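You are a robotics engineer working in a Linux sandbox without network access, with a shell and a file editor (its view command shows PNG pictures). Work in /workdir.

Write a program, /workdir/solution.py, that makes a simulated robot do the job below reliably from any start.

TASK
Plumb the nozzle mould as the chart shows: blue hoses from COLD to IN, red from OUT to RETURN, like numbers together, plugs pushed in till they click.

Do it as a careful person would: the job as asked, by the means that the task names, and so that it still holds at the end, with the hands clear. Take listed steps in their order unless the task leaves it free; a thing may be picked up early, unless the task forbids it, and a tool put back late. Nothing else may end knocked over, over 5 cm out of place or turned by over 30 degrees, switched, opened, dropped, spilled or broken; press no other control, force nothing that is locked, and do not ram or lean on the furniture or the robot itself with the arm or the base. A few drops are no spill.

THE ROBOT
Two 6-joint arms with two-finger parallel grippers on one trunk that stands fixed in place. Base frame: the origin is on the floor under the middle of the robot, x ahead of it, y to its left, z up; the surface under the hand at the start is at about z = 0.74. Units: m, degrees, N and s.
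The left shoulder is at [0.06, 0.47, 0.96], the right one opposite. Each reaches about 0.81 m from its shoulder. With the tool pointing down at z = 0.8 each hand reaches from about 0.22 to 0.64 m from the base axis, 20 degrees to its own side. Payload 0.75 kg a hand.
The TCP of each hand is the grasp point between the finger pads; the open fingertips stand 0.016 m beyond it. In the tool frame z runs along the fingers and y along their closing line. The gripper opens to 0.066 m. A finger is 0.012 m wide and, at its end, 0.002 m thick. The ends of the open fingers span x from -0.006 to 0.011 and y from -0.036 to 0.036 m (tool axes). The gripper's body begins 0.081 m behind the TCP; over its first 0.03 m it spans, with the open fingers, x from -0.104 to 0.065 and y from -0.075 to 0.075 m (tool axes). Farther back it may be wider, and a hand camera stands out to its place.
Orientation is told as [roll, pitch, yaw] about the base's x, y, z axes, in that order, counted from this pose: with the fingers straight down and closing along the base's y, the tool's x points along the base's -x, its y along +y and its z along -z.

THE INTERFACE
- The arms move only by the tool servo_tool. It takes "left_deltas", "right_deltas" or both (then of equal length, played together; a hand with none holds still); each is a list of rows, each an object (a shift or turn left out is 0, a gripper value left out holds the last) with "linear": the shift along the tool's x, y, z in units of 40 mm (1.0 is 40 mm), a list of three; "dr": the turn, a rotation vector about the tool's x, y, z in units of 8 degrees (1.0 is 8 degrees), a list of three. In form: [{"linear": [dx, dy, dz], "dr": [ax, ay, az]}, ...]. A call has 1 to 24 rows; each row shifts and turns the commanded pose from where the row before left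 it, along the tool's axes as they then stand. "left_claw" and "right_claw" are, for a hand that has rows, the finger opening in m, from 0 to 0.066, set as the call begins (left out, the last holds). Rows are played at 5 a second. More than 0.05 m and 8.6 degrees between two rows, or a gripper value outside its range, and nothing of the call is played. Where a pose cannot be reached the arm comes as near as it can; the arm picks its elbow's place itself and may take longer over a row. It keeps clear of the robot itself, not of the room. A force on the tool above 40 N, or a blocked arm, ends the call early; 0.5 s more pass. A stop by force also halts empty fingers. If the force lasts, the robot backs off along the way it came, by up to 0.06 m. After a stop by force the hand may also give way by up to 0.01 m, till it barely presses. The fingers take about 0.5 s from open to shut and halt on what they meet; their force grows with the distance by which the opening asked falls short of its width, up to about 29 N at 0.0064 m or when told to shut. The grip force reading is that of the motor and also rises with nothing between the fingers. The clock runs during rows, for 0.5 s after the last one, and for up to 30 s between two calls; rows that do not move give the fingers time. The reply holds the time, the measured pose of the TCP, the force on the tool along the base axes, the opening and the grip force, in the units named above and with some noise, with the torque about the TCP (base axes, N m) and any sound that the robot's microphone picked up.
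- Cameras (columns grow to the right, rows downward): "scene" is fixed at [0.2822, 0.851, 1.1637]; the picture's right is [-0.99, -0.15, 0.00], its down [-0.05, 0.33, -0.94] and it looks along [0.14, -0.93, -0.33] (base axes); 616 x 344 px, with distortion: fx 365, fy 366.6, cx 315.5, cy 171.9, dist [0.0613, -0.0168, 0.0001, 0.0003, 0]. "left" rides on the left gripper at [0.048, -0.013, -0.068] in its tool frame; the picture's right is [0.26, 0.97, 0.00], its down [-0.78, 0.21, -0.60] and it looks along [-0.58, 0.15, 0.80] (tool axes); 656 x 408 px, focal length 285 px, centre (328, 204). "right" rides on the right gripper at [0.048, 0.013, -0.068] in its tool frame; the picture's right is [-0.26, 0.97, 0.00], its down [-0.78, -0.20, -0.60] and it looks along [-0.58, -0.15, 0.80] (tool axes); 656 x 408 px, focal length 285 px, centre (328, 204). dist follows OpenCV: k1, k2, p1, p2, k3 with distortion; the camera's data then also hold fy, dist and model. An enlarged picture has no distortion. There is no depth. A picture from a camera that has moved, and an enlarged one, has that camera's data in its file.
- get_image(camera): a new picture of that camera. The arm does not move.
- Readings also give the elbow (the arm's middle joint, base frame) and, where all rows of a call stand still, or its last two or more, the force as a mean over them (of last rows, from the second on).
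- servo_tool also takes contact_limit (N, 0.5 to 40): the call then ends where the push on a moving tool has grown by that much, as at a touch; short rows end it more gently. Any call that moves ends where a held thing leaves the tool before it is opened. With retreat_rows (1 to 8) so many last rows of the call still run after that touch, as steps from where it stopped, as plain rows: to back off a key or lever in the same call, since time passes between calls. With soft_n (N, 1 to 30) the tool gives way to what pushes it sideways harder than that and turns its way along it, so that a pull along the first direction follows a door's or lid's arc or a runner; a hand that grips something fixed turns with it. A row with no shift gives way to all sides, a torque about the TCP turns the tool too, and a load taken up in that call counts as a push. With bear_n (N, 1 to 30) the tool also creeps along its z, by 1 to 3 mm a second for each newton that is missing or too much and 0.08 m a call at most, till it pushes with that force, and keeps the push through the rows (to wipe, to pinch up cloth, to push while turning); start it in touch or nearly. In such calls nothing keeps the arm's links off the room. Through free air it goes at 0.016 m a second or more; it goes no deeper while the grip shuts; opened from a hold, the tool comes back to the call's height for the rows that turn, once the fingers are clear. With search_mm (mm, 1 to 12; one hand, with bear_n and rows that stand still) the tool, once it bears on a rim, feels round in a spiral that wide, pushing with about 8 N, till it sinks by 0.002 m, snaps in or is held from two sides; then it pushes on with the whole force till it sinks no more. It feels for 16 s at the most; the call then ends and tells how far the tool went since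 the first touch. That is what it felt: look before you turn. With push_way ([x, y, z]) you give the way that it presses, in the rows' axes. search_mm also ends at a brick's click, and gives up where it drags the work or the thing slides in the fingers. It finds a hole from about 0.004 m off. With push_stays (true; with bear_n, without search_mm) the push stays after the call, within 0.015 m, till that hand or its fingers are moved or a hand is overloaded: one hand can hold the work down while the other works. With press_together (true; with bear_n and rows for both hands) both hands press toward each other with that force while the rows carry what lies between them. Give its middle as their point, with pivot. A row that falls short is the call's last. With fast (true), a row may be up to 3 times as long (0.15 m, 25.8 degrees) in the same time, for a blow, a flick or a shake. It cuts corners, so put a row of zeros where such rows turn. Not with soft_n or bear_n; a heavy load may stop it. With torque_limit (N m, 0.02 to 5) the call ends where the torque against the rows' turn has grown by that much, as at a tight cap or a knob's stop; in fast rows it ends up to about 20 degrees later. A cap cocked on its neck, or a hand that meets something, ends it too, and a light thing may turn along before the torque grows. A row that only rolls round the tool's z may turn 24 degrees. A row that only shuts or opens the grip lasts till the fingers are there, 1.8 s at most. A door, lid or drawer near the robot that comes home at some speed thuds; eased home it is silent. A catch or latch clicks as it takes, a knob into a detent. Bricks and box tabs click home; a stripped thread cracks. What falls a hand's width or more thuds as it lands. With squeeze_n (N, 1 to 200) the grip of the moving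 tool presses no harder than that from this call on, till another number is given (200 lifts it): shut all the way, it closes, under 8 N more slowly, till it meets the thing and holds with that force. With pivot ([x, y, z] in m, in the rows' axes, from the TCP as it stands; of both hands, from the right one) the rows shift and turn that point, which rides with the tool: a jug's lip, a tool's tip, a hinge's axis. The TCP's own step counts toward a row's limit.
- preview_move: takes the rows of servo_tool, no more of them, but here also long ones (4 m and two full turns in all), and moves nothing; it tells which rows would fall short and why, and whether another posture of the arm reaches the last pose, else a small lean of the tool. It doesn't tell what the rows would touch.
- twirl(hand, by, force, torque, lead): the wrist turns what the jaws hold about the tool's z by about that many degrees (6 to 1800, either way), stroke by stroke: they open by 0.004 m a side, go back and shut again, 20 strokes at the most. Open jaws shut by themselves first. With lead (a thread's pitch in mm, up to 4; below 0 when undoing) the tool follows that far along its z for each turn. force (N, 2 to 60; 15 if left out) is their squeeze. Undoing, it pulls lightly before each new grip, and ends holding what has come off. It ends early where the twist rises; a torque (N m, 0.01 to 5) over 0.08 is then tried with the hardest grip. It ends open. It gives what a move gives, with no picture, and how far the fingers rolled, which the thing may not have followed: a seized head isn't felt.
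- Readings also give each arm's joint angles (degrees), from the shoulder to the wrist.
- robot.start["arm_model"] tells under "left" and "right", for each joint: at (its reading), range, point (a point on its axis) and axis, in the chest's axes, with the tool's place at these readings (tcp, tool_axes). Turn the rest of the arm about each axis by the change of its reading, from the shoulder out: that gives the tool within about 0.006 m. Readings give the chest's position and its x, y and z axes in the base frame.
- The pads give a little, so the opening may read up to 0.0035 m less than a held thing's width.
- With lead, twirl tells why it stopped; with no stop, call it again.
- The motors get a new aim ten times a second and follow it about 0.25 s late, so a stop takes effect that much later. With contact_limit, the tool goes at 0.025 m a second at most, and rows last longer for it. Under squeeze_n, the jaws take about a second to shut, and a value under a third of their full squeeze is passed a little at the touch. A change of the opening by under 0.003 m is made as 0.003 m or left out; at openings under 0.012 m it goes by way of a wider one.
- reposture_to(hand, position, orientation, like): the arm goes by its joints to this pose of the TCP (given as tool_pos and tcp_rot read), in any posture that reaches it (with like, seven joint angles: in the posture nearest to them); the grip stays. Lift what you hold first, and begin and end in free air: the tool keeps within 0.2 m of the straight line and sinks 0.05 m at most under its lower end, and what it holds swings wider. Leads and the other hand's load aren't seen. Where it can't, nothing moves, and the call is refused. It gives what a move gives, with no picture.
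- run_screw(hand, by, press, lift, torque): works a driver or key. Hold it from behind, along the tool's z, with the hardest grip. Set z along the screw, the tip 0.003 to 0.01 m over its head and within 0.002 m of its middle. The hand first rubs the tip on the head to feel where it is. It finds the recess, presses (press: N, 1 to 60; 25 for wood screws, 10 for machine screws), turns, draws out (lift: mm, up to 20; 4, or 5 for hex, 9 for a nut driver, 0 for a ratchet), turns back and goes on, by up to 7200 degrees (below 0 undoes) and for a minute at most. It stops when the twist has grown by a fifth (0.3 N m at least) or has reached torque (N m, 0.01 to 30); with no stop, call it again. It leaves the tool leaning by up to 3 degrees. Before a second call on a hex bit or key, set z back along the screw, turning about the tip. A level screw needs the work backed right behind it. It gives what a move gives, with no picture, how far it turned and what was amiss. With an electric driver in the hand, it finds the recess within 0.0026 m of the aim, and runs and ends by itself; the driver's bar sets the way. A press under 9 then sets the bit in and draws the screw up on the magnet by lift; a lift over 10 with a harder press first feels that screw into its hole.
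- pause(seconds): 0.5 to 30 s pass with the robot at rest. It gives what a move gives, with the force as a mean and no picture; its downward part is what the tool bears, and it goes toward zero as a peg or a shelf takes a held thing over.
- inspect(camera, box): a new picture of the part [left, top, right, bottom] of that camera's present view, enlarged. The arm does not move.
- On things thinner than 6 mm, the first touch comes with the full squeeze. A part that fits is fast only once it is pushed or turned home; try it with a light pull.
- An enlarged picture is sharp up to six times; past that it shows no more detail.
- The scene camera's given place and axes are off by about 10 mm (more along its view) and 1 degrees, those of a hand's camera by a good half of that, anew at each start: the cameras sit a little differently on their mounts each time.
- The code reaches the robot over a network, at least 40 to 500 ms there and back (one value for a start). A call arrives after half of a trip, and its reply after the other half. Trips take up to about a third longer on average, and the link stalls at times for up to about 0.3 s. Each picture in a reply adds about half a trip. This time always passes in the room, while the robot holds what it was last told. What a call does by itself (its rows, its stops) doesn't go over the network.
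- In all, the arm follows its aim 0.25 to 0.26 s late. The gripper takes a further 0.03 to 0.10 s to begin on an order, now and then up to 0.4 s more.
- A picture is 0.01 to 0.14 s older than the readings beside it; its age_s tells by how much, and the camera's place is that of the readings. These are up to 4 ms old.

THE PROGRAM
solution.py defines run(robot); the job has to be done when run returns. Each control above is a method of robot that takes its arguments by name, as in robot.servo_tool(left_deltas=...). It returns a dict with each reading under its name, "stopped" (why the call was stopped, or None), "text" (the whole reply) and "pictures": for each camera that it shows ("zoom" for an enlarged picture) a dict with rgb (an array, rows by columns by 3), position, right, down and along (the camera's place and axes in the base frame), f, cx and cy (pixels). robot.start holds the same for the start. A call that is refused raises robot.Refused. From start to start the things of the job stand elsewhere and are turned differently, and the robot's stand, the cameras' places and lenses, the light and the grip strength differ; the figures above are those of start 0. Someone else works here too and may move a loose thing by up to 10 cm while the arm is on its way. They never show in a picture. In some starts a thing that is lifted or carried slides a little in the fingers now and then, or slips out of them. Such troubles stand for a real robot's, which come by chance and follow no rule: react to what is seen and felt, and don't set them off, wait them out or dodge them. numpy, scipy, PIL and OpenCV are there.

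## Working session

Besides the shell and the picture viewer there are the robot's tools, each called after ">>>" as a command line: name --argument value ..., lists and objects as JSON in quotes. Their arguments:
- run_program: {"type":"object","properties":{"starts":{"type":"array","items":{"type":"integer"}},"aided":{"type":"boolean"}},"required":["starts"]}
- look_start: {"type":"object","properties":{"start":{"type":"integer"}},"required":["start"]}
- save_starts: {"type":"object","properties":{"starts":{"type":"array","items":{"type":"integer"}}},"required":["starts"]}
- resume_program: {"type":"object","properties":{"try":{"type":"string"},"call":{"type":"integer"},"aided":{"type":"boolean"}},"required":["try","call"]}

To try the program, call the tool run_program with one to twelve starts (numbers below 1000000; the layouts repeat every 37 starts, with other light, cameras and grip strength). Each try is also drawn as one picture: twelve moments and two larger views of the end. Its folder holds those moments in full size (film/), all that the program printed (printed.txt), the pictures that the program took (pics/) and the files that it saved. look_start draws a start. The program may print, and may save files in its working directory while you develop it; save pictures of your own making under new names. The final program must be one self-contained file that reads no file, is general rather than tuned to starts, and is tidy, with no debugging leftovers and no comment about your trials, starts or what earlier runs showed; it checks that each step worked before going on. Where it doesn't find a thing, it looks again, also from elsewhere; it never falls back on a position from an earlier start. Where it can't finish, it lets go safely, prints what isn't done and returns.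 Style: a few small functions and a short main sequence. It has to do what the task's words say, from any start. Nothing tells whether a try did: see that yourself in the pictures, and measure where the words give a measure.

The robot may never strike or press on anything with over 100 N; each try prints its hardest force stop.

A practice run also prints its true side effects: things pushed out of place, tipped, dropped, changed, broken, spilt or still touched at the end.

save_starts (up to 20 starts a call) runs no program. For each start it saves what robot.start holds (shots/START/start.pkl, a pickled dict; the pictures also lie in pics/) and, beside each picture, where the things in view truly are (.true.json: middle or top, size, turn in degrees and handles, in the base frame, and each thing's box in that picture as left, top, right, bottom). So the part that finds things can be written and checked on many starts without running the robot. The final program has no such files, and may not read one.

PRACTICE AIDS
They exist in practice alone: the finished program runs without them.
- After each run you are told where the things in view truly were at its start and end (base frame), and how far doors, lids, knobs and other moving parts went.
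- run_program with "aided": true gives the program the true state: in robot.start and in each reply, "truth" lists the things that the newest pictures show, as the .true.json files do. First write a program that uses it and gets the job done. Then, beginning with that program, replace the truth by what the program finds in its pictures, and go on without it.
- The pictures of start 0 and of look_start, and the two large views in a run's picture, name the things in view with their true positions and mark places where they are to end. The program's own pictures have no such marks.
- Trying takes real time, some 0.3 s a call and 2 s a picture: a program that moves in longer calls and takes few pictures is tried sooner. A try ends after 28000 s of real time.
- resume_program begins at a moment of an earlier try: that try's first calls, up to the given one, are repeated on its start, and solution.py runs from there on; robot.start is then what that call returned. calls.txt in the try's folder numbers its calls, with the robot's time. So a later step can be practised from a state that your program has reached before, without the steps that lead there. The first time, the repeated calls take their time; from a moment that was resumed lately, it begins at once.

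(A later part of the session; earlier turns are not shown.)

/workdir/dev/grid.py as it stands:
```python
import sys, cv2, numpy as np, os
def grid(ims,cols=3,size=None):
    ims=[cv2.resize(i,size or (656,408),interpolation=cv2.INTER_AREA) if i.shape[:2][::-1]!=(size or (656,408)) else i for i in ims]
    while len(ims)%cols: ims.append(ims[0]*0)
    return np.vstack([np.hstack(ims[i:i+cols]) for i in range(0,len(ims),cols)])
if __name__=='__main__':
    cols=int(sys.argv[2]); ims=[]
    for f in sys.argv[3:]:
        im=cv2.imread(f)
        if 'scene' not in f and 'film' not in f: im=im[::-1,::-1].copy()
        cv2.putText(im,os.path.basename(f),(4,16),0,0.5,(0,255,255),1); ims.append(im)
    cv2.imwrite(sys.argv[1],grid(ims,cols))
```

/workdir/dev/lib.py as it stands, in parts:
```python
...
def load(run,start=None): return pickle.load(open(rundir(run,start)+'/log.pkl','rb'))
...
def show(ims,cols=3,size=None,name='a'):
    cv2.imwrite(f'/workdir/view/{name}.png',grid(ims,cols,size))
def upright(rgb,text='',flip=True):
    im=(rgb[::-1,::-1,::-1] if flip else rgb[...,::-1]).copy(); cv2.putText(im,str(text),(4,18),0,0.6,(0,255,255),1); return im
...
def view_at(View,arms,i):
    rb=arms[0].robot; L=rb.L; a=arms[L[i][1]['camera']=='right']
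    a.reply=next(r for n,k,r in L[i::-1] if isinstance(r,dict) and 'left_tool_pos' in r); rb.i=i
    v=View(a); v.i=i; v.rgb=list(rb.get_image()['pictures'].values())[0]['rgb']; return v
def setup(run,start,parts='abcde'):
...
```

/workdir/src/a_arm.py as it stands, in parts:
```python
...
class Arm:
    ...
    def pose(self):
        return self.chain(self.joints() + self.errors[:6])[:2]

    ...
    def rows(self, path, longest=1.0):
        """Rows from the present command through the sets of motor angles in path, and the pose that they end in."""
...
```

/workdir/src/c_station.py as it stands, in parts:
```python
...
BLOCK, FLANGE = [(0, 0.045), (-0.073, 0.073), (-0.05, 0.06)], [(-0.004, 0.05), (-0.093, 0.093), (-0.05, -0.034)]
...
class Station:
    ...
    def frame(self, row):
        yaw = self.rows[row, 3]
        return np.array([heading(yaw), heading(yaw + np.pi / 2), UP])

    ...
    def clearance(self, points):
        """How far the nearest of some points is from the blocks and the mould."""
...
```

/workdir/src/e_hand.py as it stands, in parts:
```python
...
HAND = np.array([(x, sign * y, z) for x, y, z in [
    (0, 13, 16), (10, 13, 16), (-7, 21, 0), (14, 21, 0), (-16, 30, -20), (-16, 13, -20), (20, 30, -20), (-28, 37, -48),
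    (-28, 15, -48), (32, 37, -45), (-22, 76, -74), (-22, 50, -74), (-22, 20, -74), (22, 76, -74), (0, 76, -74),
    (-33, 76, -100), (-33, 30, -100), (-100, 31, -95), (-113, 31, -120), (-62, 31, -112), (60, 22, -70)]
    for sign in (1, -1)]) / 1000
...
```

>>> run_program --starts '[30,31,32,33,34,35,36,0]' --aided true

```text
start 30: the program ran to its end; ended at 1216 s after 624 calls; force stops 0; side effects: none; picture: runs/034_start30/film.png
truly, at the start (base frame, m): blue hose middle [0.308, 0.067, 0.745]; blue hose plug middle [0.373, 0.243, 0.748], turned -49.0 degrees; blue hose plug middle [0.374, -0.108, 0.748], turned -131.0 degrees; blue hose middle [0.379, 0.115, 0.745]; blue hose plug middle [0.427, 0.298, 0.748], turned -43.0 degrees; blue hose plug middle [0.461, -0.051, 0.748], turned -125.0 degrees; blue hose middle [0.443, 0.072, 0.75]; blue hose plug middle [0.514, 0.247, 0.748], turned -51.0 degrees; blue hose plug middle [0.499, -0.104, 0.748], turned -133.0 degrees; red hose middle [0.288, -0.426, 0.745]; red hose plug middle [0.334, -0.244, 0.748], turned -43.0 degrees; red hose plug middle [0.373, -0.593, 0.748], turned -125.0 degrees; red hose middle [0.369, -0.386, 0.745]; red hose plug middle [0.436, -0.209, 0.748], turned -49.0 degrees; red hose plug middle [0.424, -0.57, 0.748], turned -139.0 degrees; red hose middle [0.42, -0.442, 0.745]
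truly, at the end (base frame, m): blue hose middle [0.452, -0.014, 0.785]; blue hose plug middle [0.545, 0.11, 0.79], turned -90.0 degrees; blue hose plug middle [0.545, -0.137, 0.79], turned -90.0 degrees; blue hose middle [0.453, 0.072, 0.778]; blue hose plug middle [0.544, 0.2, 0.79], turned -90.0 degrees; blue hose plug middle [0.545, -0.048, 0.79], turned -89.0 degrees; blue hose middle [0.454, 0.028, 0.784]; blue hose plug middle [0.545, 0.155, 0.79], turned -90.0 degrees; blue hose plug middle [0.545, -0.093, 0.79], turned -90.0 degrees; red hose middle [0.452, -0.307, 0.788]; red hose plug middle [0.545, -0.183, 0.79], turned -90.0 degrees; red hose plug middle [0.545, -0.43, 0.79], turned -90.0 degrees; red hose middle [0.452, -0.351, 0.783]; red hose plug middle [0.545, -0.228, 0.79], turned -90.0 degrees; red hose plug middle [0.544, -0.475, 0.79], turned -90.0 degrees; red hose middle [0.453, -0.396, 0.78]
calls 942 real 974 cpu 167

start 31: the program ran to its end; ended at 1103 s after 596 calls; force stops 0; side effects: none; picture: runs/034_start31/film.png
truly, at the start (base frame, m): blue hose middle [0.342, 0.18, 0.747]; blue hose plug middle [0.332, 0.358, 0.748], turned -31.0 degrees; blue hose plug middle [0.488, 0.069, 0.748], turned -97.0 degrees; blue hose middle [0.346, 0.155, 0.748]; blue hose plug middle [0.414, 0.33, 0.748], turned -50.0 degrees; blue hose plug middle [0.409, -0.022, 0.748], turned -133.0 degrees; blue hose middle [0.418, 0.138, 0.745]; blue hose plug middle [0.487, 0.313, 0.748], turned -49.0 degrees; blue hose plug middle [0.484, -0.035, 0.748], turned -128.0 degrees; red hose middle [0.418, -0.394, 0.751]; red hose plug middle [0.452, -0.21, 0.748], turned -39.0 degrees; red hose middle [0.35, -0.304, 0.745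]; red hose plug middle [0.407, -0.125, 0.748], turned -46.0 degrees; red hose plug middle [0.424, -0.476, 0.748], turned -128.0 degrees; red hose middle [0.451, -0.328, 0.745]; red hose plug middle [0.516, -0.15, 0.748], turned -49.0 degrees
truly, at the end (base frame, m): blue hose middle [0.453, 0.176, 0.778]; blue hose plug middle [0.545, 0.3, 0.79], turned -90.0 degrees; blue hose plug middle [0.545, 0.053, 0.79], turned -91.0 degrees; blue hose middle [0.453, 0.086, 0.782]; blue hose plug middle [0.545, 0.21, 0.79], turned -90.0 degrees; blue hose plug middle [0.545, -0.038, 0.79], turned -90.0 degrees; blue hose middle [0.454, 0.131, 0.774]; blue hose plug middle [0.545, 0.255, 0.79], turned -90.0 degrees; blue hose plug middle [0.545, 0.008, 0.79], turned -91.0 degrees; red hose middle [0.453, -0.297, 0.78]; red hose plug middle [0.545, -0.173, 0.79], turned -90.0 degrees; red hose plug middle [0.544, -0.42, 0.79], turned -90.0 degrees; red hose middle [0.452, -0.207, 0.784]; red hose plug middle [0.545, -0.083, 0.79], turned -89.0 degrees; red hose plug middle [0.544, -0.33, 0.79], turned -90.0 degrees; red hose middle [0.453, -0.254, 0.781]
calls 908 real 976 cpu 151

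start 32: the program ran to its end; ended at 1080 s after 588 calls; force stops 0; side effects: none; picture: runs/034_start32/film.png
truly, at the start (base frame, m): blue hose middle [0.45, 0.225, 0.745]; blue hose plug middle [0.523, 0.396, 0.748], turned -53.0 degrees; blue hose plug middle [0.511, 0.047, 0.748], turned -134.0 degrees; blue hose middle [0.336, 0.147, 0.745]; blue hose plug middle [0.4, 0.323, 0.748], turned -48.0 degrees; blue hose plug middle [0.404, -0.028, 0.748], turned -130.0 degrees; blue hose middle [0.442, 0.141, 0.748]; blue hose plug middle [0.521, 0.311, 0.748], turned -53.0 degrees; blue hose plug middle [0.493, -0.04, 0.748], turned -136.0 degrees; red hose middle [0.347, -0.343, 0.746]; red hose plug middle [0.477, -0.219, 0.748], turned -80.0 degrees; red hose plug middle [0.36, -0.522, 0.748], turned -142.0 degrees; red hose middle [0.347, -0.256, 0.748]; red hose plug middle [0.43, -0.096, 0.748], turned -62.0 degrees; red hose plug middle [0.412, -0.427, 0.748], turned -129.0 degrees; red hose middle [0.43, -0.307, 0.745]
truly, at the end (base frame, m): blue hose middle [0.454, 0.177, 0.775]; blue hose plug middle [0.545, 0.3, 0.79], turned -91.0 degrees; blue hose plug middle [0.545, 0.053, 0.79], turned -91.0 degrees; blue hose middle [0.453, 0.086, 0.783]; blue hose plug middle [0.545, 0.21, 0.79], turned -91.0 degrees; blue hose plug middle [0.545, -0.038, 0.79], turned -89.0 degrees; blue hose middle [0.453, 0.132, 0.779]; blue hose plug middle [0.545, 0.255, 0.79], turned -90.0 degrees; blue hose plug middle [0.545, 0.008, 0.79], turned -92.0 degrees; red hose middle [0.453, -0.295, 0.778]; red hose plug middle [0.545, -0.173, 0.79], turned -89.0 degrees; red hose plug middle [0.544, -0.42, 0.79], turned -90.0 degrees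; red hose middle [0.452, -0.207, 0.782]; red hose plug middle [0.545, -0.083, 0.79], turned -89.0 degrees; red hose plug middle [0.544, -0.33, 0.79], turned -89.0 degrees; red hose middle [0.454, -0.252, 0.774]
calls 903 real 882 cpu 132

start 33: the program ran to its end; ended at 1278 s after 711 calls; force stops 4, the hardest at 51 N; side effects: none; picture: runs/034_start33/film.png
truly, at the start (base frame, m): blue hose middle [0.346, 0.332, 0.748]; blue hose plug middle [0.433, 0.493, 0.748], turned -60.0 degrees; blue hose plug middle [0.401, 0.156, 0.748], turned -133.0 degrees; blue hose middle [0.216, 0.118, 0.745]; blue hose plug middle [0.292, 0.29, 0.748], turned -53.0 degrees; blue hose plug middle [0.271, -0.061, 0.748], turned -135.0 degrees; blue hose middle [0.365, 0.171, 0.745]; blue hose plug middle [0.401, 0.353, 0.748], turned -39.0 degrees; blue hose plug middle [0.465, 0.016, 0.748], turned -117.0 degrees; red hose middle [0.384, -0.332, 0.745]; red hose plug middle [0.397, -0.146, 0.748], turned -33.0 degrees; red hose plug middle [0.497, -0.482, 0.748], turned -116.0 degrees; red hose middle [0.348, -0.21, 0.749]; red hose plug middle [0.364, -0.027, 0.748], turned -36.0 degrees; red hose plug middle [0.468, -0.35, 0.748], turned -110.0 degrees; red hose middle [0.454, -0.335, 0.745]
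truly, at the end (base frame, m): blue hose middle [0.404, 0.225, 0.778]; blue hose plug middle [0.495, 0.35, 0.79], turned -90.0 degrees; blue hose plug middle [0.495, 0.102, 0.79], turned -90.0 degrees; blue hose middle [0.402, 0.137, 0.782]; blue hose plug middle [0.495, 0.26, 0.79], turned -90.0 degrees; blue hose plug middle [0.495, 0.013, 0.79], turned -91.0 degrees; blue hose middle [0.404, 0.181, 0.774]; blue hose plug middle [0.495, 0.305, 0.79], turned -90.0 degrees; blue hose plug middle [0.495, 0.057, 0.79], turned -90.0 degrees; red hose middle [0.403, -0.202, 0.779]; red hose plug middle [0.494, -0.325, 0.79], turned -90.0 degrees; red hose middle [0.403, -0.156, 0.783]; red hose plug middle [0.495, -0.033, 0.79], turned -90.0 degrees; red hose plug middle [0.495, -0.28, 0.79], turned -90.0 degrees; red hose middle [0.404, -0.247, 0.775]; red hose plug middle [0.494, -0.37, 0.79], turned -90.0 degrees
calls 1037 real 1080 cpu 228

start 34: the program ran to its end; ended at 1136 s after 566 calls; force stops 0; side effects: none; picture: runs/034_start34/film.png
truly, at the start (base frame, m): blue hose middle [0.317, 0.276, 0.747]; blue hose plug middle [0.341, 0.455, 0.748], turned -41.0 degrees; blue hose plug middle [0.434, 0.133, 0.748], turned -112.0 degrees; blue hose middle [0.295, 0.186, 0.748]; blue hose plug middle [0.369, 0.355, 0.748], turned -54.0 degrees; blue hose plug middle [0.362, 0.015, 0.748], turned -128.0 degrees; blue hose middle [0.371, 0.208, 0.745]; blue hose plug middle [0.434, 0.383, 0.748], turned -51.0 degrees; blue hose plug middle [0.438, 0.029, 0.748], turned -136.0 degrees; red hose middle [0.378, -0.35, 0.748]; red hose plug middle [0.438, -0.173, 0.748], turned -47.0 degrees; red hose plug middle [0.452, -0.52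, 0.748], turned -126.0 degrees; red hose middle [0.247, -0.206, 0.745]; red hose plug middle [0.357, -0.054, 0.748], turned -64.0 degrees; red hose plug middle [0.265, -0.393, 0.748], turned -146.0 degrees; red hose middle [0.377, -0.278, 0.745]
truly, at the end (base frame, m): blue hose middle [0.403, 0.226, 0.778]; blue hose plug middle [0.495, 0.35, 0.79], turned -90.0 degrees; blue hose plug middle [0.495, 0.103, 0.79], turned -91.0 degrees; blue hose middle [0.403, 0.182, 0.782]; blue hose plug middle [0.495, 0.305, 0.79], turned -91.0 degrees; blue hose middle [0.405, 0.136, 0.774]; blue hose plug middle [0.495, 0.26, 0.79], turned -90.0 degrees; red hose middle [0.403, -0.246, 0.78]; red hose plug middle [0.495, -0.123, 0.79], turned -90.0 degrees; red hose plug middle [0.494, -0.37, 0.79], turned -89.0 degrees; red hose middle [0.402, -0.156, 0.783]; red hose plug middle [0.495, -0.033, 0.79], turned -90.0 degrees; red hose plug middle [0.494, -0.28, 0.79], turned -90.0 degrees; red hose middle [0.404, -0.201, 0.775]; red hose plug middle [0.495, -0.078, 0.79], turned -90.0 degrees; red hose plug middle [0.495, -0.325, 0.79], turned -90.0 degrees
calls 872 real 909 cpu 129

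start 35: the program ran to its end; ended at 1043 s after 598 calls; force stops 0; side effects: none; picture: runs/034_start35/film.png
truly, at the start (base frame, m): blue hose middle [0.387, 0.274, 0.745]; blue hose plug middle [0.47, 0.439, 0.748], turned -58.0 degrees; blue hose plug middle [0.437, 0.092, 0.748], turned -139.0 degrees; blue hose middle [0.3, 0.208, 0.745]; blue hose plug middle [0.36, 0.386, 0.748], turned -47.0 degrees; blue hose plug middle [0.371, 0.035, 0.748], turned -129.0 degrees; blue hose middle [0.397, 0.241, 0.748]; blue hose plug middle [0.49, 0.406, 0.748], turned -55.0 degrees; blue hose plug middle [0.433, 0.057, 0.748], turned -140.0 degrees; red hose middle [0.407, -0.326, 0.748]; red hose plug middle [0.421, -0.135, 0.748], turned -29.0 degrees; red hose plug middle [0.508, -0.486, 0.748], turned -119.0 degrees; red hose middle [0.374, -0.293, 0.749]; red hose plug middle [0.462, -0.127, 0.748], turned -56.0 degrees; red hose plug middle [0.417, -0.473, 0.748], turned -137.0 degrees; red hose middle [0.384, -0.244, 0.745]
truly, at the end (base frame, m): blue hose middle [0.404, 0.227, 0.776]; blue hose plug middle [0.495, 0.35, 0.79], turned -91.0 degrees; blue hose plug middle [0.495, 0.103, 0.79], turned -91.0 degrees; blue hose middle [0.403, 0.137, 0.783]; blue hose plug middle [0.495, 0.26, 0.79], turned -90.0 degrees; blue hose plug middle [0.495, 0.013, 0.79], turned -91.0 degrees; blue hose middle [0.403, 0.182, 0.779]; blue hose plug middle [0.495, 0.305, 0.79], turned -90.0 degrees; blue hose plug middle [0.495, 0.058, 0.79], turned -91.0 degrees; red hose middle [0.403, -0.201, 0.78]; red hose plug middle [0.495, -0.078, 0.79], turned -90.0 degrees; red hose plug middle [0.494, -0.325, 0.79], turned -90.0 degrees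; red hose middle [0.403, -0.25, 0.784]; red hose plug middle [0.495, -0.123, 0.79], turned -90.0 degrees; red hose plug middle [0.495, -0.37, 0.79], turned -90.0 degrees; red hose middle [0.404, -0.156, 0.776]
calls 900 real 899 cpu 159

start 36: the program ran to its end; ended at 1553 s after 754 calls; force stops 0; side effects: none; picture: runs/034_start36/film.png
truly, at the start (base frame, m): blue hose middle [0.444, 0.216, 0.745]; blue hose plug middle [0.501, 0.395, 0.748], turned -48.0 degrees; blue hose plug middle [0.508, 0.044, 0.748], turned -130.0 degrees; blue hose middle [0.329, 0.146, 0.745]; blue hose plug middle [0.392, 0.32, 0.748], turned -51.0 degrees; blue hose plug middle [0.399, -0.031, 0.748], turned -133.0 degrees; blue hose middle [0.295, 0.097, 0.748]; blue hose plug middle [0.413, 0.239, 0.748], turned -70.0 degrees; blue hose plug middle [0.313, -0.085, 0.748], turned -143.0 degrees; red hose middle [0.304, -0.275, 0.745]; red hose plug middle [0.38, -0.103, 0.748], turned -52.0 degrees; red hose plug middle [0.36, -0.454, 0.748], turned -134.0 degrees; red hose middle [0.409, -0.236, 0.745]; red hose plug middle [0.434, -0.052, 0.748], turned -39.0 degrees; red hose plug middle [0.513, -0.393, 0.748], turned -119.0 degrees; red hose middle [0.421, -0.228, 0.748]
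truly, at the end (base frame, m): blue hose middle [0.458, 0.173, 0.778]; blue hose middle [0.452, 0.131, 0.784]; blue hose plug middle [0.545, 0.255, 0.79], turned -90.0 degrees; blue hose middle [0.453, 0.087, 0.78]; blue hose plug middle [0.545, 0.21, 0.79], turned -90.0 degrees; red hose middle [0.452, -0.206, 0.783]; red hose plug middle [0.544, -0.33, 0.79], turned -90.0 degrees; red hose middle [0.453, -0.295, 0.779]; red hose plug middle [0.545, -0.173, 0.79], turned -90.0 degrees; red hose plug middle [0.545, -0.42, 0.79], turned -90.0 degrees; red hose middle [0.454, -0.252, 0.775]; red hose plug middle [0.545, -0.128, 0.79], turned -90.0 degrees; red hose plug middle [0.545, -0.375, 0.79], turned -90.0 degrees
calls 1144 real 1232 cpu 199

start 0: the program ran to its end; ended at 1246 s after 584 calls; force stops 0; side effects: none; picture: runs/034_start0/film.png
truly, at the start (base frame, m): blue hose middle [0.428, 0.173, 0.748]; blue hose plug middle [0.467, 0.358, 0.748], turned -41.0 degrees; blue hose plug middle [0.512, 0.002, 0.748], turned -129.0 degrees; blue hose middle [0.341, 0.155, 0.745]; blue hose plug middle [0.404, 0.332, 0.748], turned -48.0 degrees; blue hose plug middle [0.41, -0.019, 0.748], turned -130.0 degrees; blue hose middle [0.436, 0.157, 0.745]; blue hose plug middle [0.509, 0.33, 0.748], turned -50.0 degrees; blue hose plug middle [0.496, -0.019, 0.748], turned -131.0 degrees; red hose middle [0.246, -0.261, 0.743]; red hose plug middle [0.296, -0.081, 0.748], turned -44.0 degrees; red hose plug middle [0.327, -0.43, 0.748], turned -126.0 degrees; red hose middle [0.441, -0.351, 0.745]; red hose plug middle [0.489, -0.17, 0.748], turned -43.0 degrees; red hose plug middle [0.525, -0.519, 0.748], turned -124.0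 degrees; red hose middle [0.385, -0.277, 0.747]
truly, at the end (base frame, m): blue hose middle [0.453, 0.176, 0.779]; blue hose plug middle [0.545, 0.3, 0.79], turned -90.0 degrees; blue hose plug middle [0.545, 0.053, 0.79], turned -90.0 degrees; blue hose middle [0.453, 0.086, 0.783]; blue hose plug middle [0.545, 0.21, 0.79], turned -91.0 degrees; blue hose plug middle [0.545, -0.038, 0.79], turned -89.0 degrees; blue hose middle [0.454, 0.132, 0.775]; blue hose plug middle [0.545, 0.255, 0.79], turned -90.0 degrees; blue hose plug middle [0.545, 0.008, 0.79], turned -91.0 degrees; red hose middle [0.453, -0.207, 0.783]; red hose plug middle [0.545, -0.083, 0.79], turned -89.0 degrees; red hose plug middle [0.545, -0.33, 0.79], turned -90.0 degrees; red hose middle [0.454, -0.296, 0.775]; red hose plug middle [0.545, -0.173, 0.79], turned -90.0 degrees; red hose plug middle [0.545, -0.42, 0.79], turned -90.0 degrees; red hose middle [0.453, -0.251, 0.779]
calls 894 real 981 cpu 147
```

```bash
cd /workdir; python3 dev/sumr.py 34; grep -h -i "force\|blocked" runs/034_start33/notes.txt | cut -c1-160; cd dev; python3 - <<'E'
from lib import *
for run,s in ((34,33),(32,20)):
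  L=load(run,s)
  for i,(n,k,r) in enumerate(L):
    if isinstance(r,dict) and r.get('stopped'):
        prev=[(j,L[j][1]) for j in range(i) if L[j][0]=='note'][-1]
        h='left' if 'left_deltas' in k else 'right'
        print(s,i,prev,h,len(k[h+'_deltas']),r[h+'_tool_pos'],r[h+'_tcp_rot'],r[h+'_ft_force'],r['stopped'][:200])
E
```

```text
0 : 22 21' 10 <317 b6 m13> 20 <395 b6 m14> 11 12 01 00 02 30 31 32'
30 : 22' 21 [257 20 e0 f  None3] 20 [366 12 e0 f  None3] 10 11 12 02 01 00 30 31 32
31 : 10' 11 21 22 20 12 02 01 00 31 30' 32
32 : 21 22' 10 20 11 12 02 01 00 30 31 32
33 : <86 r5 m64> 10 <177 r5 m64> 11 <264 r5 m65> 21 <350 r5 m23> 22' 20 12 02 01 00 30 31 [906 32 e0 f  None1] [931 32 e0 f  None1] {957 TUG 52} p5.7 32
34 : 21 22 20 12 10 11 02 01 00 30 31 32
35 : [89 11 e0 f  None3] 20 10 21' 22 11 12 02 01 00 30 31 32
36 : 22 21 [245 10 e0 f  None3] [296 20 e2 f  None3] 12 11' [543 10 e2 f26  home] [639 20 e2 f  None3] {706 TUG 16} p6.1 20 02 01 00 30 32 31
33 908 (906, 'MOVE') right 13 [0.4766, -0.3945, 0.8315] [9.2, -37.0, -39.4] [4.5, 1.2, -4.1] stopped in row 7 (right hand): the force on the tool passed its limit at 40 N (the readings are from after the stop); the commanded pose is now the measured one
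33 911 (910, 'hover') right 12 [0.4775, -0.3921, 0.8297] [10.7, -36.9, -40.4] [1.7, 1.1, -3.1] stopped in row 3 (right hand): the force on the tool passed its limit at 45 N (the readings are from after the stop); the commanded pose is now the measured one
33 933 (931, 'MOVE') right 13 [0.477, -0.3937, 0.8305] [9.0, -35.9, -40.4] [4.4, 2.0, -5.1] stopped in row 8 (right hand): the force on the tool passed its limit at 40 N (the readings are from after the stop); the commanded pose is now the measured one
33 936 (935, 'hover') right 13 [0.4777, -0.393, 0.8299] [10.5, -37.0, -40.6] [-7.4, -0.5, 5.7] stopped in row 4 (right hand): the force on the tool passed its limit at 51 N (the readings are from after the stop); the commanded pose is now the measured one
20 381 (380, '  push') left 2 [0.5254, -0.0037, 0.8045] [-12.8, -28.7, 0.3] [9.7, -13.1, 1.6] stopped in row 2 (left hand): the force on the tool passed its limit at 40 N (the readings are from after the stop); the commanded pose is now the measured one
```

```bash
cd /workdir; sed -n '/^903 /,$p' runs/034_start33/notes.txt | head -24 | cut -c1-160; cd dev; python3 - <<'E'
from lib import *
ns,L,arms,st=setup(34,33,'abcdef'); globals().update(ns)
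print(st.rows, arms[1].errors)
ims=[]
for i in (900,902,909,934):
    if L[i][0]=='inspect': ims.append(upright(view_at(View,arms,i).rgb,i))
for i in (907,908,911,933,936):
    a=arms[1]; a.reply=L[i][2]; p,R=a.pose(); pts=p+HAND@R.T
    print(i,p,st.clearance(pts)); 
    loc=(pts-st.rows[3,:3])@st.frame(3).T; 
    box=np.array(BLOCK); g=np.maximum(box[:,0]-loc,loc-box[:,1]).max(1); o=np.argsort(g)[:4]; print((HAND[o]*1e3),(loc[o]*1e3).round())
ims.append(cv2.imread('/workdir/runs/034_start36/film.png')[600:,:640]); ims.append(cv2.imread('/workdir/runs/034_start33/film.png')[600:,:640])
show(ims,2,(656,408))
E
```

```text
903 scan red 2 [(38, [(0, 1)]), (300, [(0, 0), (1, 1)])]
906 MOVE 16 [ 0.488 -0.417  0.748] (3, 2) right 35 7 -12
910 hover 0.7 [0.  0.2 0.5] [ 488.1 -417.1  748.6]
912   glide [ 6.7 15.  49.5] [0. 0. 0. 0. 0. 0.]
913 DONE None
928 scan red 2 [(40, [(0, 1)]), (300, [(0, 0), (1, 1)])]
931 MOVE 67 [ 0.488 -0.417  0.748] (3, 2) right 35 7 -12
935 hover 0.81 [0.3 0.1 0.2] [ 488.3 -417.   748.5]
937   glide [ 6.8 14.  49.7] [0. 0. 0. 0. 0. 0.]
938 DONE None
953 scan red 2 [(39, [(0, 1)]), (300, [(0, 0), (1, 1)])]
957 TUG 52 right [ 438.  -375.   758.2] [-28.2  18.3   0. ] [ -0.   -0.  -17.7]
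961   glide [ 0.6  0.1 -0.1] [-0.  -0.1 -0.1 -0.2  0.2  0.2]
963   down [-2.  -1.9  0.4]
965   pinch 5.7
981 scan red 2 [(36, [(0, 1)]), (300, [(0, 0), (1, 1)])]
984 MOVE 4 [ 0.443 -0.412  0.748] (3, 2) right 25 0 -12
988 hover 1.0 [-0.2  0.   0.7] [ 442.9 -412.1  748.5]
990   glide [-1.  -1.1 -0.3] [-0.1 -0.  -0.1 -0.2  0.   0.1]
992   glide [-1.  -1.2 -1. ] [ 0.  -0.  -0.3 -0.2  0.3  0.2]
994   glide [1.1 0.7 0.4] [-0.1 -0.  -0.2  0.   0.2  0. ]
996   down [-1.1 -0.8  0.3]
998   grip 14.4 33.2 [-8.   1.  15.6]
1002 look 0.86 [ 0.6 -0.1 -0.6] [ 0.1 -0.1  0.2]
[[ 0.4994  0.3029  0.7907 -0.0019]
 [ 0.4987  0.0554  0.7907 -0.0015]
 [ 0.4985 -0.0796  0.7907 -0.0015]
 [ 0.4982 -0.3271  0.7907 -0.0014]] [ 0.0038  0.0031 -0.006  -0.0187  0.0172  0.0571 -0.0081  0.      0.0038 -0.0045  0.0039  0.002 ]
907 [ 0.4476 -0.4003  0.856 ] 0.03373404040647126
[[ -7.  21.   0.]
 [-16.  30. -20.]
 [  0.  13.  16.]
 [ 10.  13.  16.]] [[-34. -60.  72.]
 [-33. -52.  94.]
 [-34. -67.  54.]
 [-41. -62.  48.]]
908 [ 0.4791 -0.3955  0.8336] 0.0023854797076997398
[[  0.  13.  16.]
 [ -7.  21.   0.]
 [ 10.  13.  16.]
 [-16.  30. -20.]] [[ -2. -62.  32.]
 [ -3. -55.  50.]
 [ -8. -57.  26.]
 [ -4. -48.  73.]]
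911 [ 0.4801 -0.393   0.8318] 0.0012754085863961769
[[  0.  13.  16.]
 [ -7.  21.   0.]
 [ 10.  13.  16.]
 [-16.  30. -20.]] [[ -1. -60.  31.]
 [ -2. -53.  49.]
 [ -7. -54.  25.]
 [ -3. -46.  71.]]
933 [ 0.4793 -0.3948  0.8325] 0.00215187079443819
[[ -7.  21.   0.]
 [  0.  13.  16.]
 [ 10.  13.  16.]
 [-16.  30. -20.]] [[ -2. -55.  49.]
 [ -2. -62.  31.]
 [ -8. -56.  25.]
 [ -3. -47.  71.]]
936 [ 0.4803 -0.3939  0.832 ] 0.0010505967694862835
[[  0.  13.  16.]
 [ -7.  21.   0.]
 [ 10.  13.  16.]
 [-16.  30. -20.]] [[ -1. -61.  31.]
 [ -2. -54.  49.]
 [ -7. -55.  25.]
 [ -3. -46.  72.]]
```

View /workdir/view/a.png

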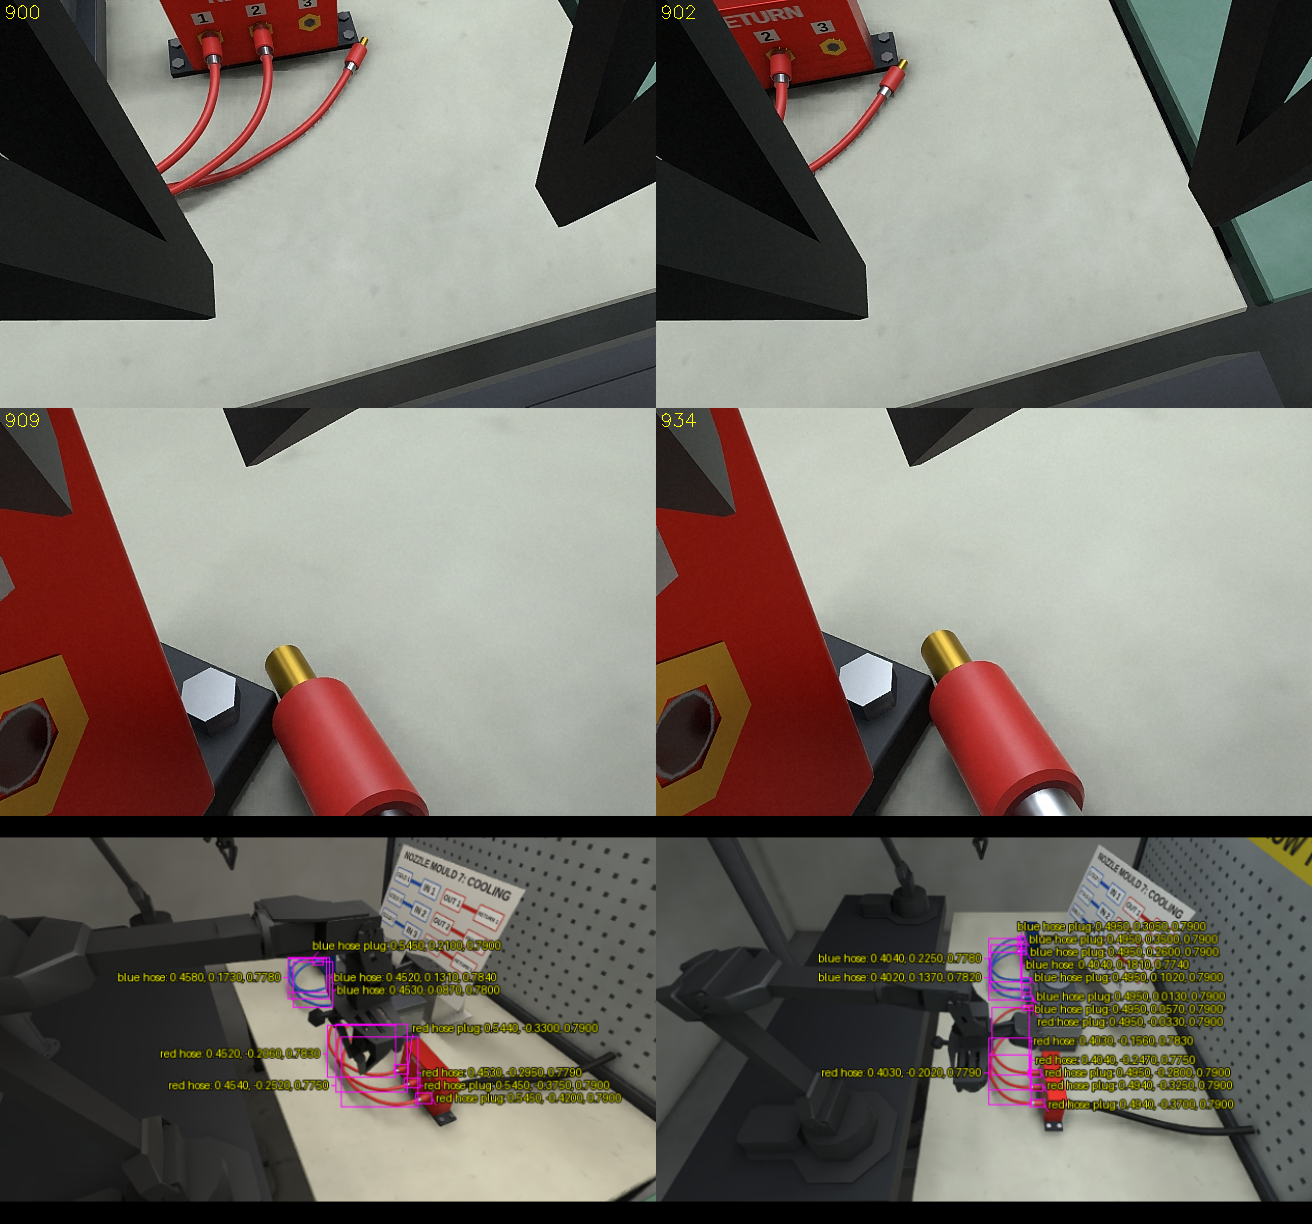

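```bash
cd /workdir; show(){ echo "== $1 $2"; awk -v a=$2 '$1==a&&$2=="MOVE"{f=1} f{print} f&&$2=="DONE"{exit}' runs/$1/notes.txt | grep -v "glide" | cut -c1-130; }; show 034_start30 257; show 034_start30 366; show 034_start35 89; show 034_start36 245; show 034_start36 296; show 034_start36 639; show 033_start23 727; show 033_start24 587; show 033_start29 164
```

```text
== 034_start30 257
257 MOVE 57 [ 0.336 -0.244  0.751] (2, 0) right 30 14 0
261 hover 0.93 [ 1.2  0.9 -3. ] [ 337.2 -243.1  748.1]
267   down [-2.9 -2.3  1.1]
269   grip 14.4 32.9 [-9.6 -0.3 22.2]
271 DONE None
== 034_start30 366
366 MOVE 78 [ 0.501 -0.101  0.748] (1, 2) right 25 7 0
371 hover 1.0 [ 0.2 -0.3  1.3] [ 501.5 -101.3  749. ]
375   down [-2.1 -1.7  2.3]
377   grip 14.4 32.6 [-7.4  1.8 18.5]
381 look 0.95 [ 1.2 -0.  -2.5] [ -5.4  -0.4 -20.6]
382 socket 1.0 [-0.4  0.6  0.4]
383 strain 14 167
385 DONE None
== 034_start35 89
89 MOVE 81 [0.437 0.053 0.748] (1, 1) left 20 0 0
94 hover 0.99 [1.4 0.8 1.3] [438.6  53.6 749.2]
98   down [-0.3 -0.1  0.5]
100   grip 14.6 30.1 [-8.5  0.2 13.8]
104 look 0.81 [ 1.4  0.1 -4.4] [ -2.9   0.2 -27.6]
105 socket 0.78 [-0.4  0.2  0.8]
106 strain -90 604
108 DONE None
== 034_start36 245
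245 MOVE 6 [0.504 0.051 0.748] (1, 0) left 25 0 0
250 hover 0.99 [ 0.4 -0.3 -0.2] [504.6  51.2 747.7]
254   down [-1.4  0.2 -0.8]
256   grip 14.5 32.6 [-9.5  1.5 15.8]
260 look 0.9 [ 0.1  0.5 -2.9] [ -5.2   0.4 -27.4]
261 socket 0.67 [ 0.1 -0.2 -0.5]
262 strain -90 586
264 DONE None
== 034_start36 296
296 MOVE 10 [ 0.377 -0.098  0.748] (2, 0) right 20 0 0
300 hover 0.99 [0.8 0.1 0.4] [377.6 -97.9 748.5]
304   down [-0.6 -0.9  0.9]
306   grip 14.5 32.8 [-9.4 -1.2 14.7]
310 look 0.87 [ 1.1  1.4 -1.3] [0.1 0.6 0.4]
311 socket 1.0 [-0.2 -0.1  0.2]
312 strain 16 6
318   enter [ 0.8 -0.2 -0.7]
320   push 5 0 [ 1.   0.1 -0.9] [-0.  -0.4] [-11.3, -5.3, 5.5]  
322   push 9 0 [ 1.2  0.5 -0.9] [-0.1 -0.3] [-5.4, 3.3, 4.9]  
326 look 0.94 [-0.3 -0.2 -1.5] [-1.2  0.  -3.6]
327 socket 1.0 [0.  0.1 0.2]
328 strain 13 22
332   enter [ 0.9 -0.1  0.1]
334   push 5 0 [1.3 0.3 0.1] [-0.2 -0.1] [-5.7, -1.3, 4.2]  
336   push 9 0 [1.5 0.4 0.1] [-0.1 -0.1] [-20.2, -11.3, 3.7]  
340 look 0.96 [-0.   0.4 -0.5] [-0.8  0.1 -3.2]
341 socket 1.0 [-0.   0.1 -0. ]
342 strain 11 136
344 DONE None
== 034_start36 639
639 MOVE 58 [ 0.373 -0.097  0.748] (2, 0) right 20 0 0
643 hover 0.99 [0.9 0.3 0.4] [374.  -96.3 748.5]
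647   down [-1.4 -1.5  1.1]
649   grip 14.5 32.2 [-9.8 -1.2 14.9]
653 look 0.9 [ 0.5  1.2 -1.1] [ 0.1 -0.2  0.3]
654 socket 1.0 [-0.1 -0.1  0.2]
655 strain 16 4
659   enter [ 1.2  0.8 -0.2]
661   push 5 0 [ 1.3  0.9 -0.6] [-0.1 -0.4] [-11.6, -5.8, 5.6]  
663   push 9 0 [ 1.6  0.9 -0.4] [-0.3 -0.4] [-20.7, -10.9, 4.2]  
667 look 0.9 [ 0.2 -0.  -1.6] [-1.5  0.6 -4.6]
668 socket 1.0 [-0.1 -0.1  0.1]
669 strain 13 23
675   enter [ 0.7 -0.  -0.3]
677   push 5 0 [ 0.9  0.2 -0.4] [-0.3 -0.3] [-16.5, -9.8, 4.8]  
679   push 9 0 [ 1.   0.4 -0.4] [-0.2 -0.3] [-15.3, -6.2, 3.4]  
683 look 0.95 [-1.   0.3 -1.3] [-1.5  0.5 -7.1]
684 socket 1.0 [ 0.   0.3 -0. ]
685 strain 6 165
687 DONE None
== 033_start23 727
727 MOVE 55 [ 0.386 -0.39   0.748] (3, 0) right 20 14 0
731 hover 0.87 [ 0.7  0.5 -0.6] [ 386.5 -390.   747.6]
735   down [-0.9  0.5  0.5]
737   grip 14.8 32.8 [-9.3  1.  17.5]
739 DONE None
== 033_start24 587
587 MOVE 28 [0.384 0.315 0.747] (0, 1) left 20 -14 0
591 hover 0.9 [ 0.3 -1.1  0.4] [384.8 313.7 747.8]
595   down [ 0.1  1.  -0.5]
597   grip 14.6 32.8 [-7.9 -0.7 16.9]
599 DONE None
== 033_start29 164
164 MOVE 2 [ 0.437 -0.078  0.748] (2, 1) right 20 0 0
168 hover 0.93 [ 2.1  0.9 -0.7] [439.4 -77.3 747.3]
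172   down [-1.5 -0.8  1.3]
174   grip 14.4 33.1 [-7.  -1.  16.2]
178 look 0.9 [-1.4 -0.4 -1.7] [ 0.  -0.1  0. ]
179 socket 1.0 [0.  0.2 0.2]
180 strain 24 0
184   enter [-0.2  0.8 -0.4]
186   push 5 0 [0.7 0.2 0.7] [-0.3 -0. ] [-4.7, -0.1, 5.1]  
188   push 9 0 [ 0.8 -0.   0.4] [ 0.1 -0.1] [-14.1, -4.2, 5.3]  
192 look 0.91 [-0.6 -0.  -0.2] [-1.3  0.8 -4. ]
193 socket 1.0 [-0.   0.  -0.3]
194 strain 23 14
202   enter [ 0.5  0.5 -0.3]
204   push 5 0 [ 0.6  0.5 -0.4] [-0.1 -0.3] [-8.6, -1.9, 4.6]  
206   push 9 0 [ 0.9  0.2 -0.3] [-0.2 -0.2] [-9.1, 1.2, 5.2]  
210 look 0.94 [-0.2  0.  -0.9] [-1.2 -0.2 -5. ]
211 socket 1.0 [-0.1 -0.   0.2]
212 strain 20 130
214 DONE None
```

```bash
cd /workdir; show(){ echo "== $1 $2"; awk -v a=$2 '$1==a&&$2=="MOVE"{f=1} f{print} f&&$2=="DONE"{exit}' runs/$1/notes.txt | grep -v "glide" | grep -vE "push (1[2468]|2[013]) " | cut -c1-130; }; show 033_start22 831; show 032_start18 827
```

```text
== 033_start22 831
831 MOVE 8 [ 0.397 -0.577  0.747] (3, 2) right 35 0 24
835 hover 1.0 [ 0.5 -0.5  1.6] [ 397.7 -577.1  749. ]
839   down [-4.9  0.9  0.8]
841   grip 14.6 32.6 [-9.4  1.8 19.7]
846 look 0.68 [-1.8 -0.2 -0.8] [-3.   0.4 -4.8]
847 socket 0.83 [-0.4 -0.6  0.6]
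848 strain 24 0
856   enter [ 2.   0.6 -0.5]
858   push 5 0 [ 2.3  1.  -1.2] [ 0.5 -0.2] [-8.5, -0.4, 3.4]  
860   push 9 0 [ 2.4  0.9 -1.4] [ 0.3 -0.4] [-13.1, 0.3, 3.6]  
874   push 22 0 [ 3.9  0.8 -1.4] [-0.4 -0.2] [-27.8, 1.8, -0.2]  
878   push 24 0 [ 3.9  1.1 -1.2] [-0.2 -0.1] [-25.8, 0.9, -3.0]  
880   push 24 0 [ 4.   1.  -1.1] [-0.2 -0.1] [-21.7, 0.6, 1.1]  
882   push 24 0 [ 4.3  0.7 -0.3] [-0.   0.1] [-24.2, -1.0, -4.6]  
884   push 26 0 [ 4.2  0.7 -0.2] [-0.3 -0.1] [-23.4, 0.6, 0.7]  
886   push 26 0 [4.8 0.6 0.3] [0.2 0.2] [-28.3, -0.2, -3.6]  
888   push 26 0 [4.9 0.5 0.4] [0.1 0.1] [-26.9, 1.4, -1.6]  
890   push 28 0 [5.1 0.3 0.1] [0.1 0.1] [-29.9, -0.8, 5.1]  
892   push 28 0 [5.2 0.4 0.4] [-0.  -0.2] [-30.8, 2.2, -4.1]  
894   push 29 0 [5.7 0.  0.8] [ 0.  -0.1] [-30.0, -0.7, -0.7]  
897 look 0.54 [ 1.2  0.8 -2.5] [-0.5  1.2 -1. ]
898 seat [2.  0.5 1.8]
902 look 0.49 [-4.4 -1.   1.2] [-3.6  0.1 -8.1]
903 look 0.62 [-5.9 -0.7 -3.6] [ -6.5   0.3 -21.3]
904 socket 0.94 [0.1 0.  1. ]
905 strain 40 16
915   enter [ 1.7 -0.8 -0.5]
917   push 5 0 [ 6.  -0.6  1.5] [-0.2  0.5] [-4.2, 0.7, 1.6]  
919   push 9 0 [11.  -0.6  3.5] [-0.2  0.6] [-15.3, 4.1, 3.8]  
933   push 22 0 [13.  -1.7 -0.8] [-0.3  0.1] [-13.4, -3.6, 1.5]  
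937   push 24 0 [15.1 -2.4  0.5] [-0.7  0.2] [-23.3, 0.2, 0.1]  
939   push 24 0 [17.4 -3.6  2.7] [-0.7  0.5] [-22.7, 1.2, 5.1]  
941   push 24 0 [21.  -4.2  5.1] [0.5 1.1] [-33.3, 4.6, -2.6]  
944 look 0.66 [ 8.9 -0.3  2.7] [ 9.4  0.2 26. ]
945 seat [  7.    1.1 -10.2]
949 look 0.54 [-2.7 -0.1  0. ] [-1.5  0.1 -2.3]
950 socket 1.0 [-0.3  0.1 -3. ]
951 strain 24 0
961   enter [ 2.3 -0.5 -0.3]
963   push 5 0 [ 5.4 -1.6  1.2] [-0.1  0.3] [-5.8, 2.3, 4.3]  
965   push 9 0 [ 7.  -2.   0.1] [ 0.2 -0.1] [-18.8, 3.3, 6.9]  
976 look 0.54 [ 2.  -2.1 -0.2] [-3.7 -0.5 -7.3]
977 seat [10.5 -6.7  0.2]
981 look 0.48 [-4.6  0.2 -1.5] [-2.7  0.2 -7.9]
982 look 0.59 [-7.8  0.3 -3.4] [ -4.5   0.1 -25.2]
983 socket 1.0 [ 0.  -0.  -0.6]
984 strain 36 121
987 DONE None
== 032_start18 827
827 MOVE 8 [ 0.427 -0.521  0.747] (3, 2) right 35 0 24
831 hover 0.99 [ 1.4 -0.  -0.8] [ 428.5 -521.1  746.6]
835   down [-4.3 -0.8 -0.8]
837   grip 14.6 32.8 [-9.8  3.  20.7]
842 look 0.68 [-0.6 -0.  -1.9] [-3.   1.  -4.9]
843 socket 0.83 [-0.2  0.5 -0.5]
844 strain 20 0
848   enter [ 2.3  0.1 -0.8]
850   push 5 0 [ 2.5  0.  -1.1] [ 0.3 -0.4] [-12.2, 0.8, 5.4]  
852   push 9 0 [ 2.7 -0.1 -1.4] [ 0.2 -0.3] [-17.9, -0.1, 4.5]  
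866   push 22 0 [ 3.6  0.4 -1.1] [-0.  -0.2] [-23.9, -1.0, 2.3]  
870   push 24 0 [ 3.7  0.3 -0.9] [-0.2 -0.3] [-25.7, 1.7, -2.4]  
872   push 24 0 [ 4.6 -0.1  0.2] [-0.1  0.2] [-21.7, 1.3, 1.5]  
874   push 24 0 [4.9 0.  0.6] [0.  0.1] [-28.1, -0.7, -0.5]  
876   push 26 0 [ 5.5 -0.4  0.4] [0.3 0.3] [-24.4, -2.5, 9.1]  
878   push 26 0 [ 5.5 -0.2  0.4] [-0.4 -0.2] [-34.4, 0.5, -2.7]  
880   push 26 0 [ 5.6 -0.2  1. ] [0.1 0.1] [-30.7, 0.7, 3.5]  
882   push 28 0 [ 5.6 -0.1  0.9] [0.2 0.1] [-30.5, -0.7, 8.8]  
884   push 28 0 [ 5.9 -0.1  1.2] [0.2 0.2] [-33.5, -2.2, 1.8]  
886   push 29 0 [ 6.8 -0.6  1.4] [-0.2  0.3] [-35.0, -1.0, 7.0]  
889 look 0.58 [ 3.4  0.9 -5. ] [0.2 0.8 0.4]
890 seat [ 0.2 -0.2  2.3]
894 look 0.53 [ 1.5  1.4 -1.7] [ 0.1  2.9 -0.1]
895 socket 1.0 [-0.1  0.1  1.3]
896 strain 20 2
902   enter [-1.   0.1 -1.2]
904   push 5 0 [-0.8  0.1 -1.6] [ 0.5 -0.5] [-8.8, -1.8, 3.6]  
906   push 9 0 [-0.8  0.2 -2.1] [ 0.5 -0.5] [-15.4, -0.7, 4.1]  
910 look 0.53 [ 0.2  0.  -0.6] [0.3 0.  0.5]
911 socket 0.89 [ 0.6 -0.2 -0.2]
912 strain 20 6
918   enter [-2.  -0.2 -2.1]
920   push 5 0 [-1.9 -0.1 -2.2] [ 0.5 -0.3] [-8.4, -1.9, 2.5]  
922   push 9 0 [-1.9  0.  -2.3] [ 0.3 -0.3] [-12.2, -2.4, 3.6]  
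926 look 0.55 [-0.9  0.2 -4.5] [-3.9  1.  -8.4]
927 socket 0.72 [-0.2 -0.   0.1]
928 strain 25 17
934   enter [-1.4 -0.4 -2.4]
936   push 5 0 [-1.2 -0.4 -2.6] [ 0.4 -0.4] [-8.6, -0.8, 4.2]  
938   push 9 0 [-1.2 -0.2 -2.7] [ 0.  -0.6] [-13.0, 0.8, 2.6]  
942 DONE None
```

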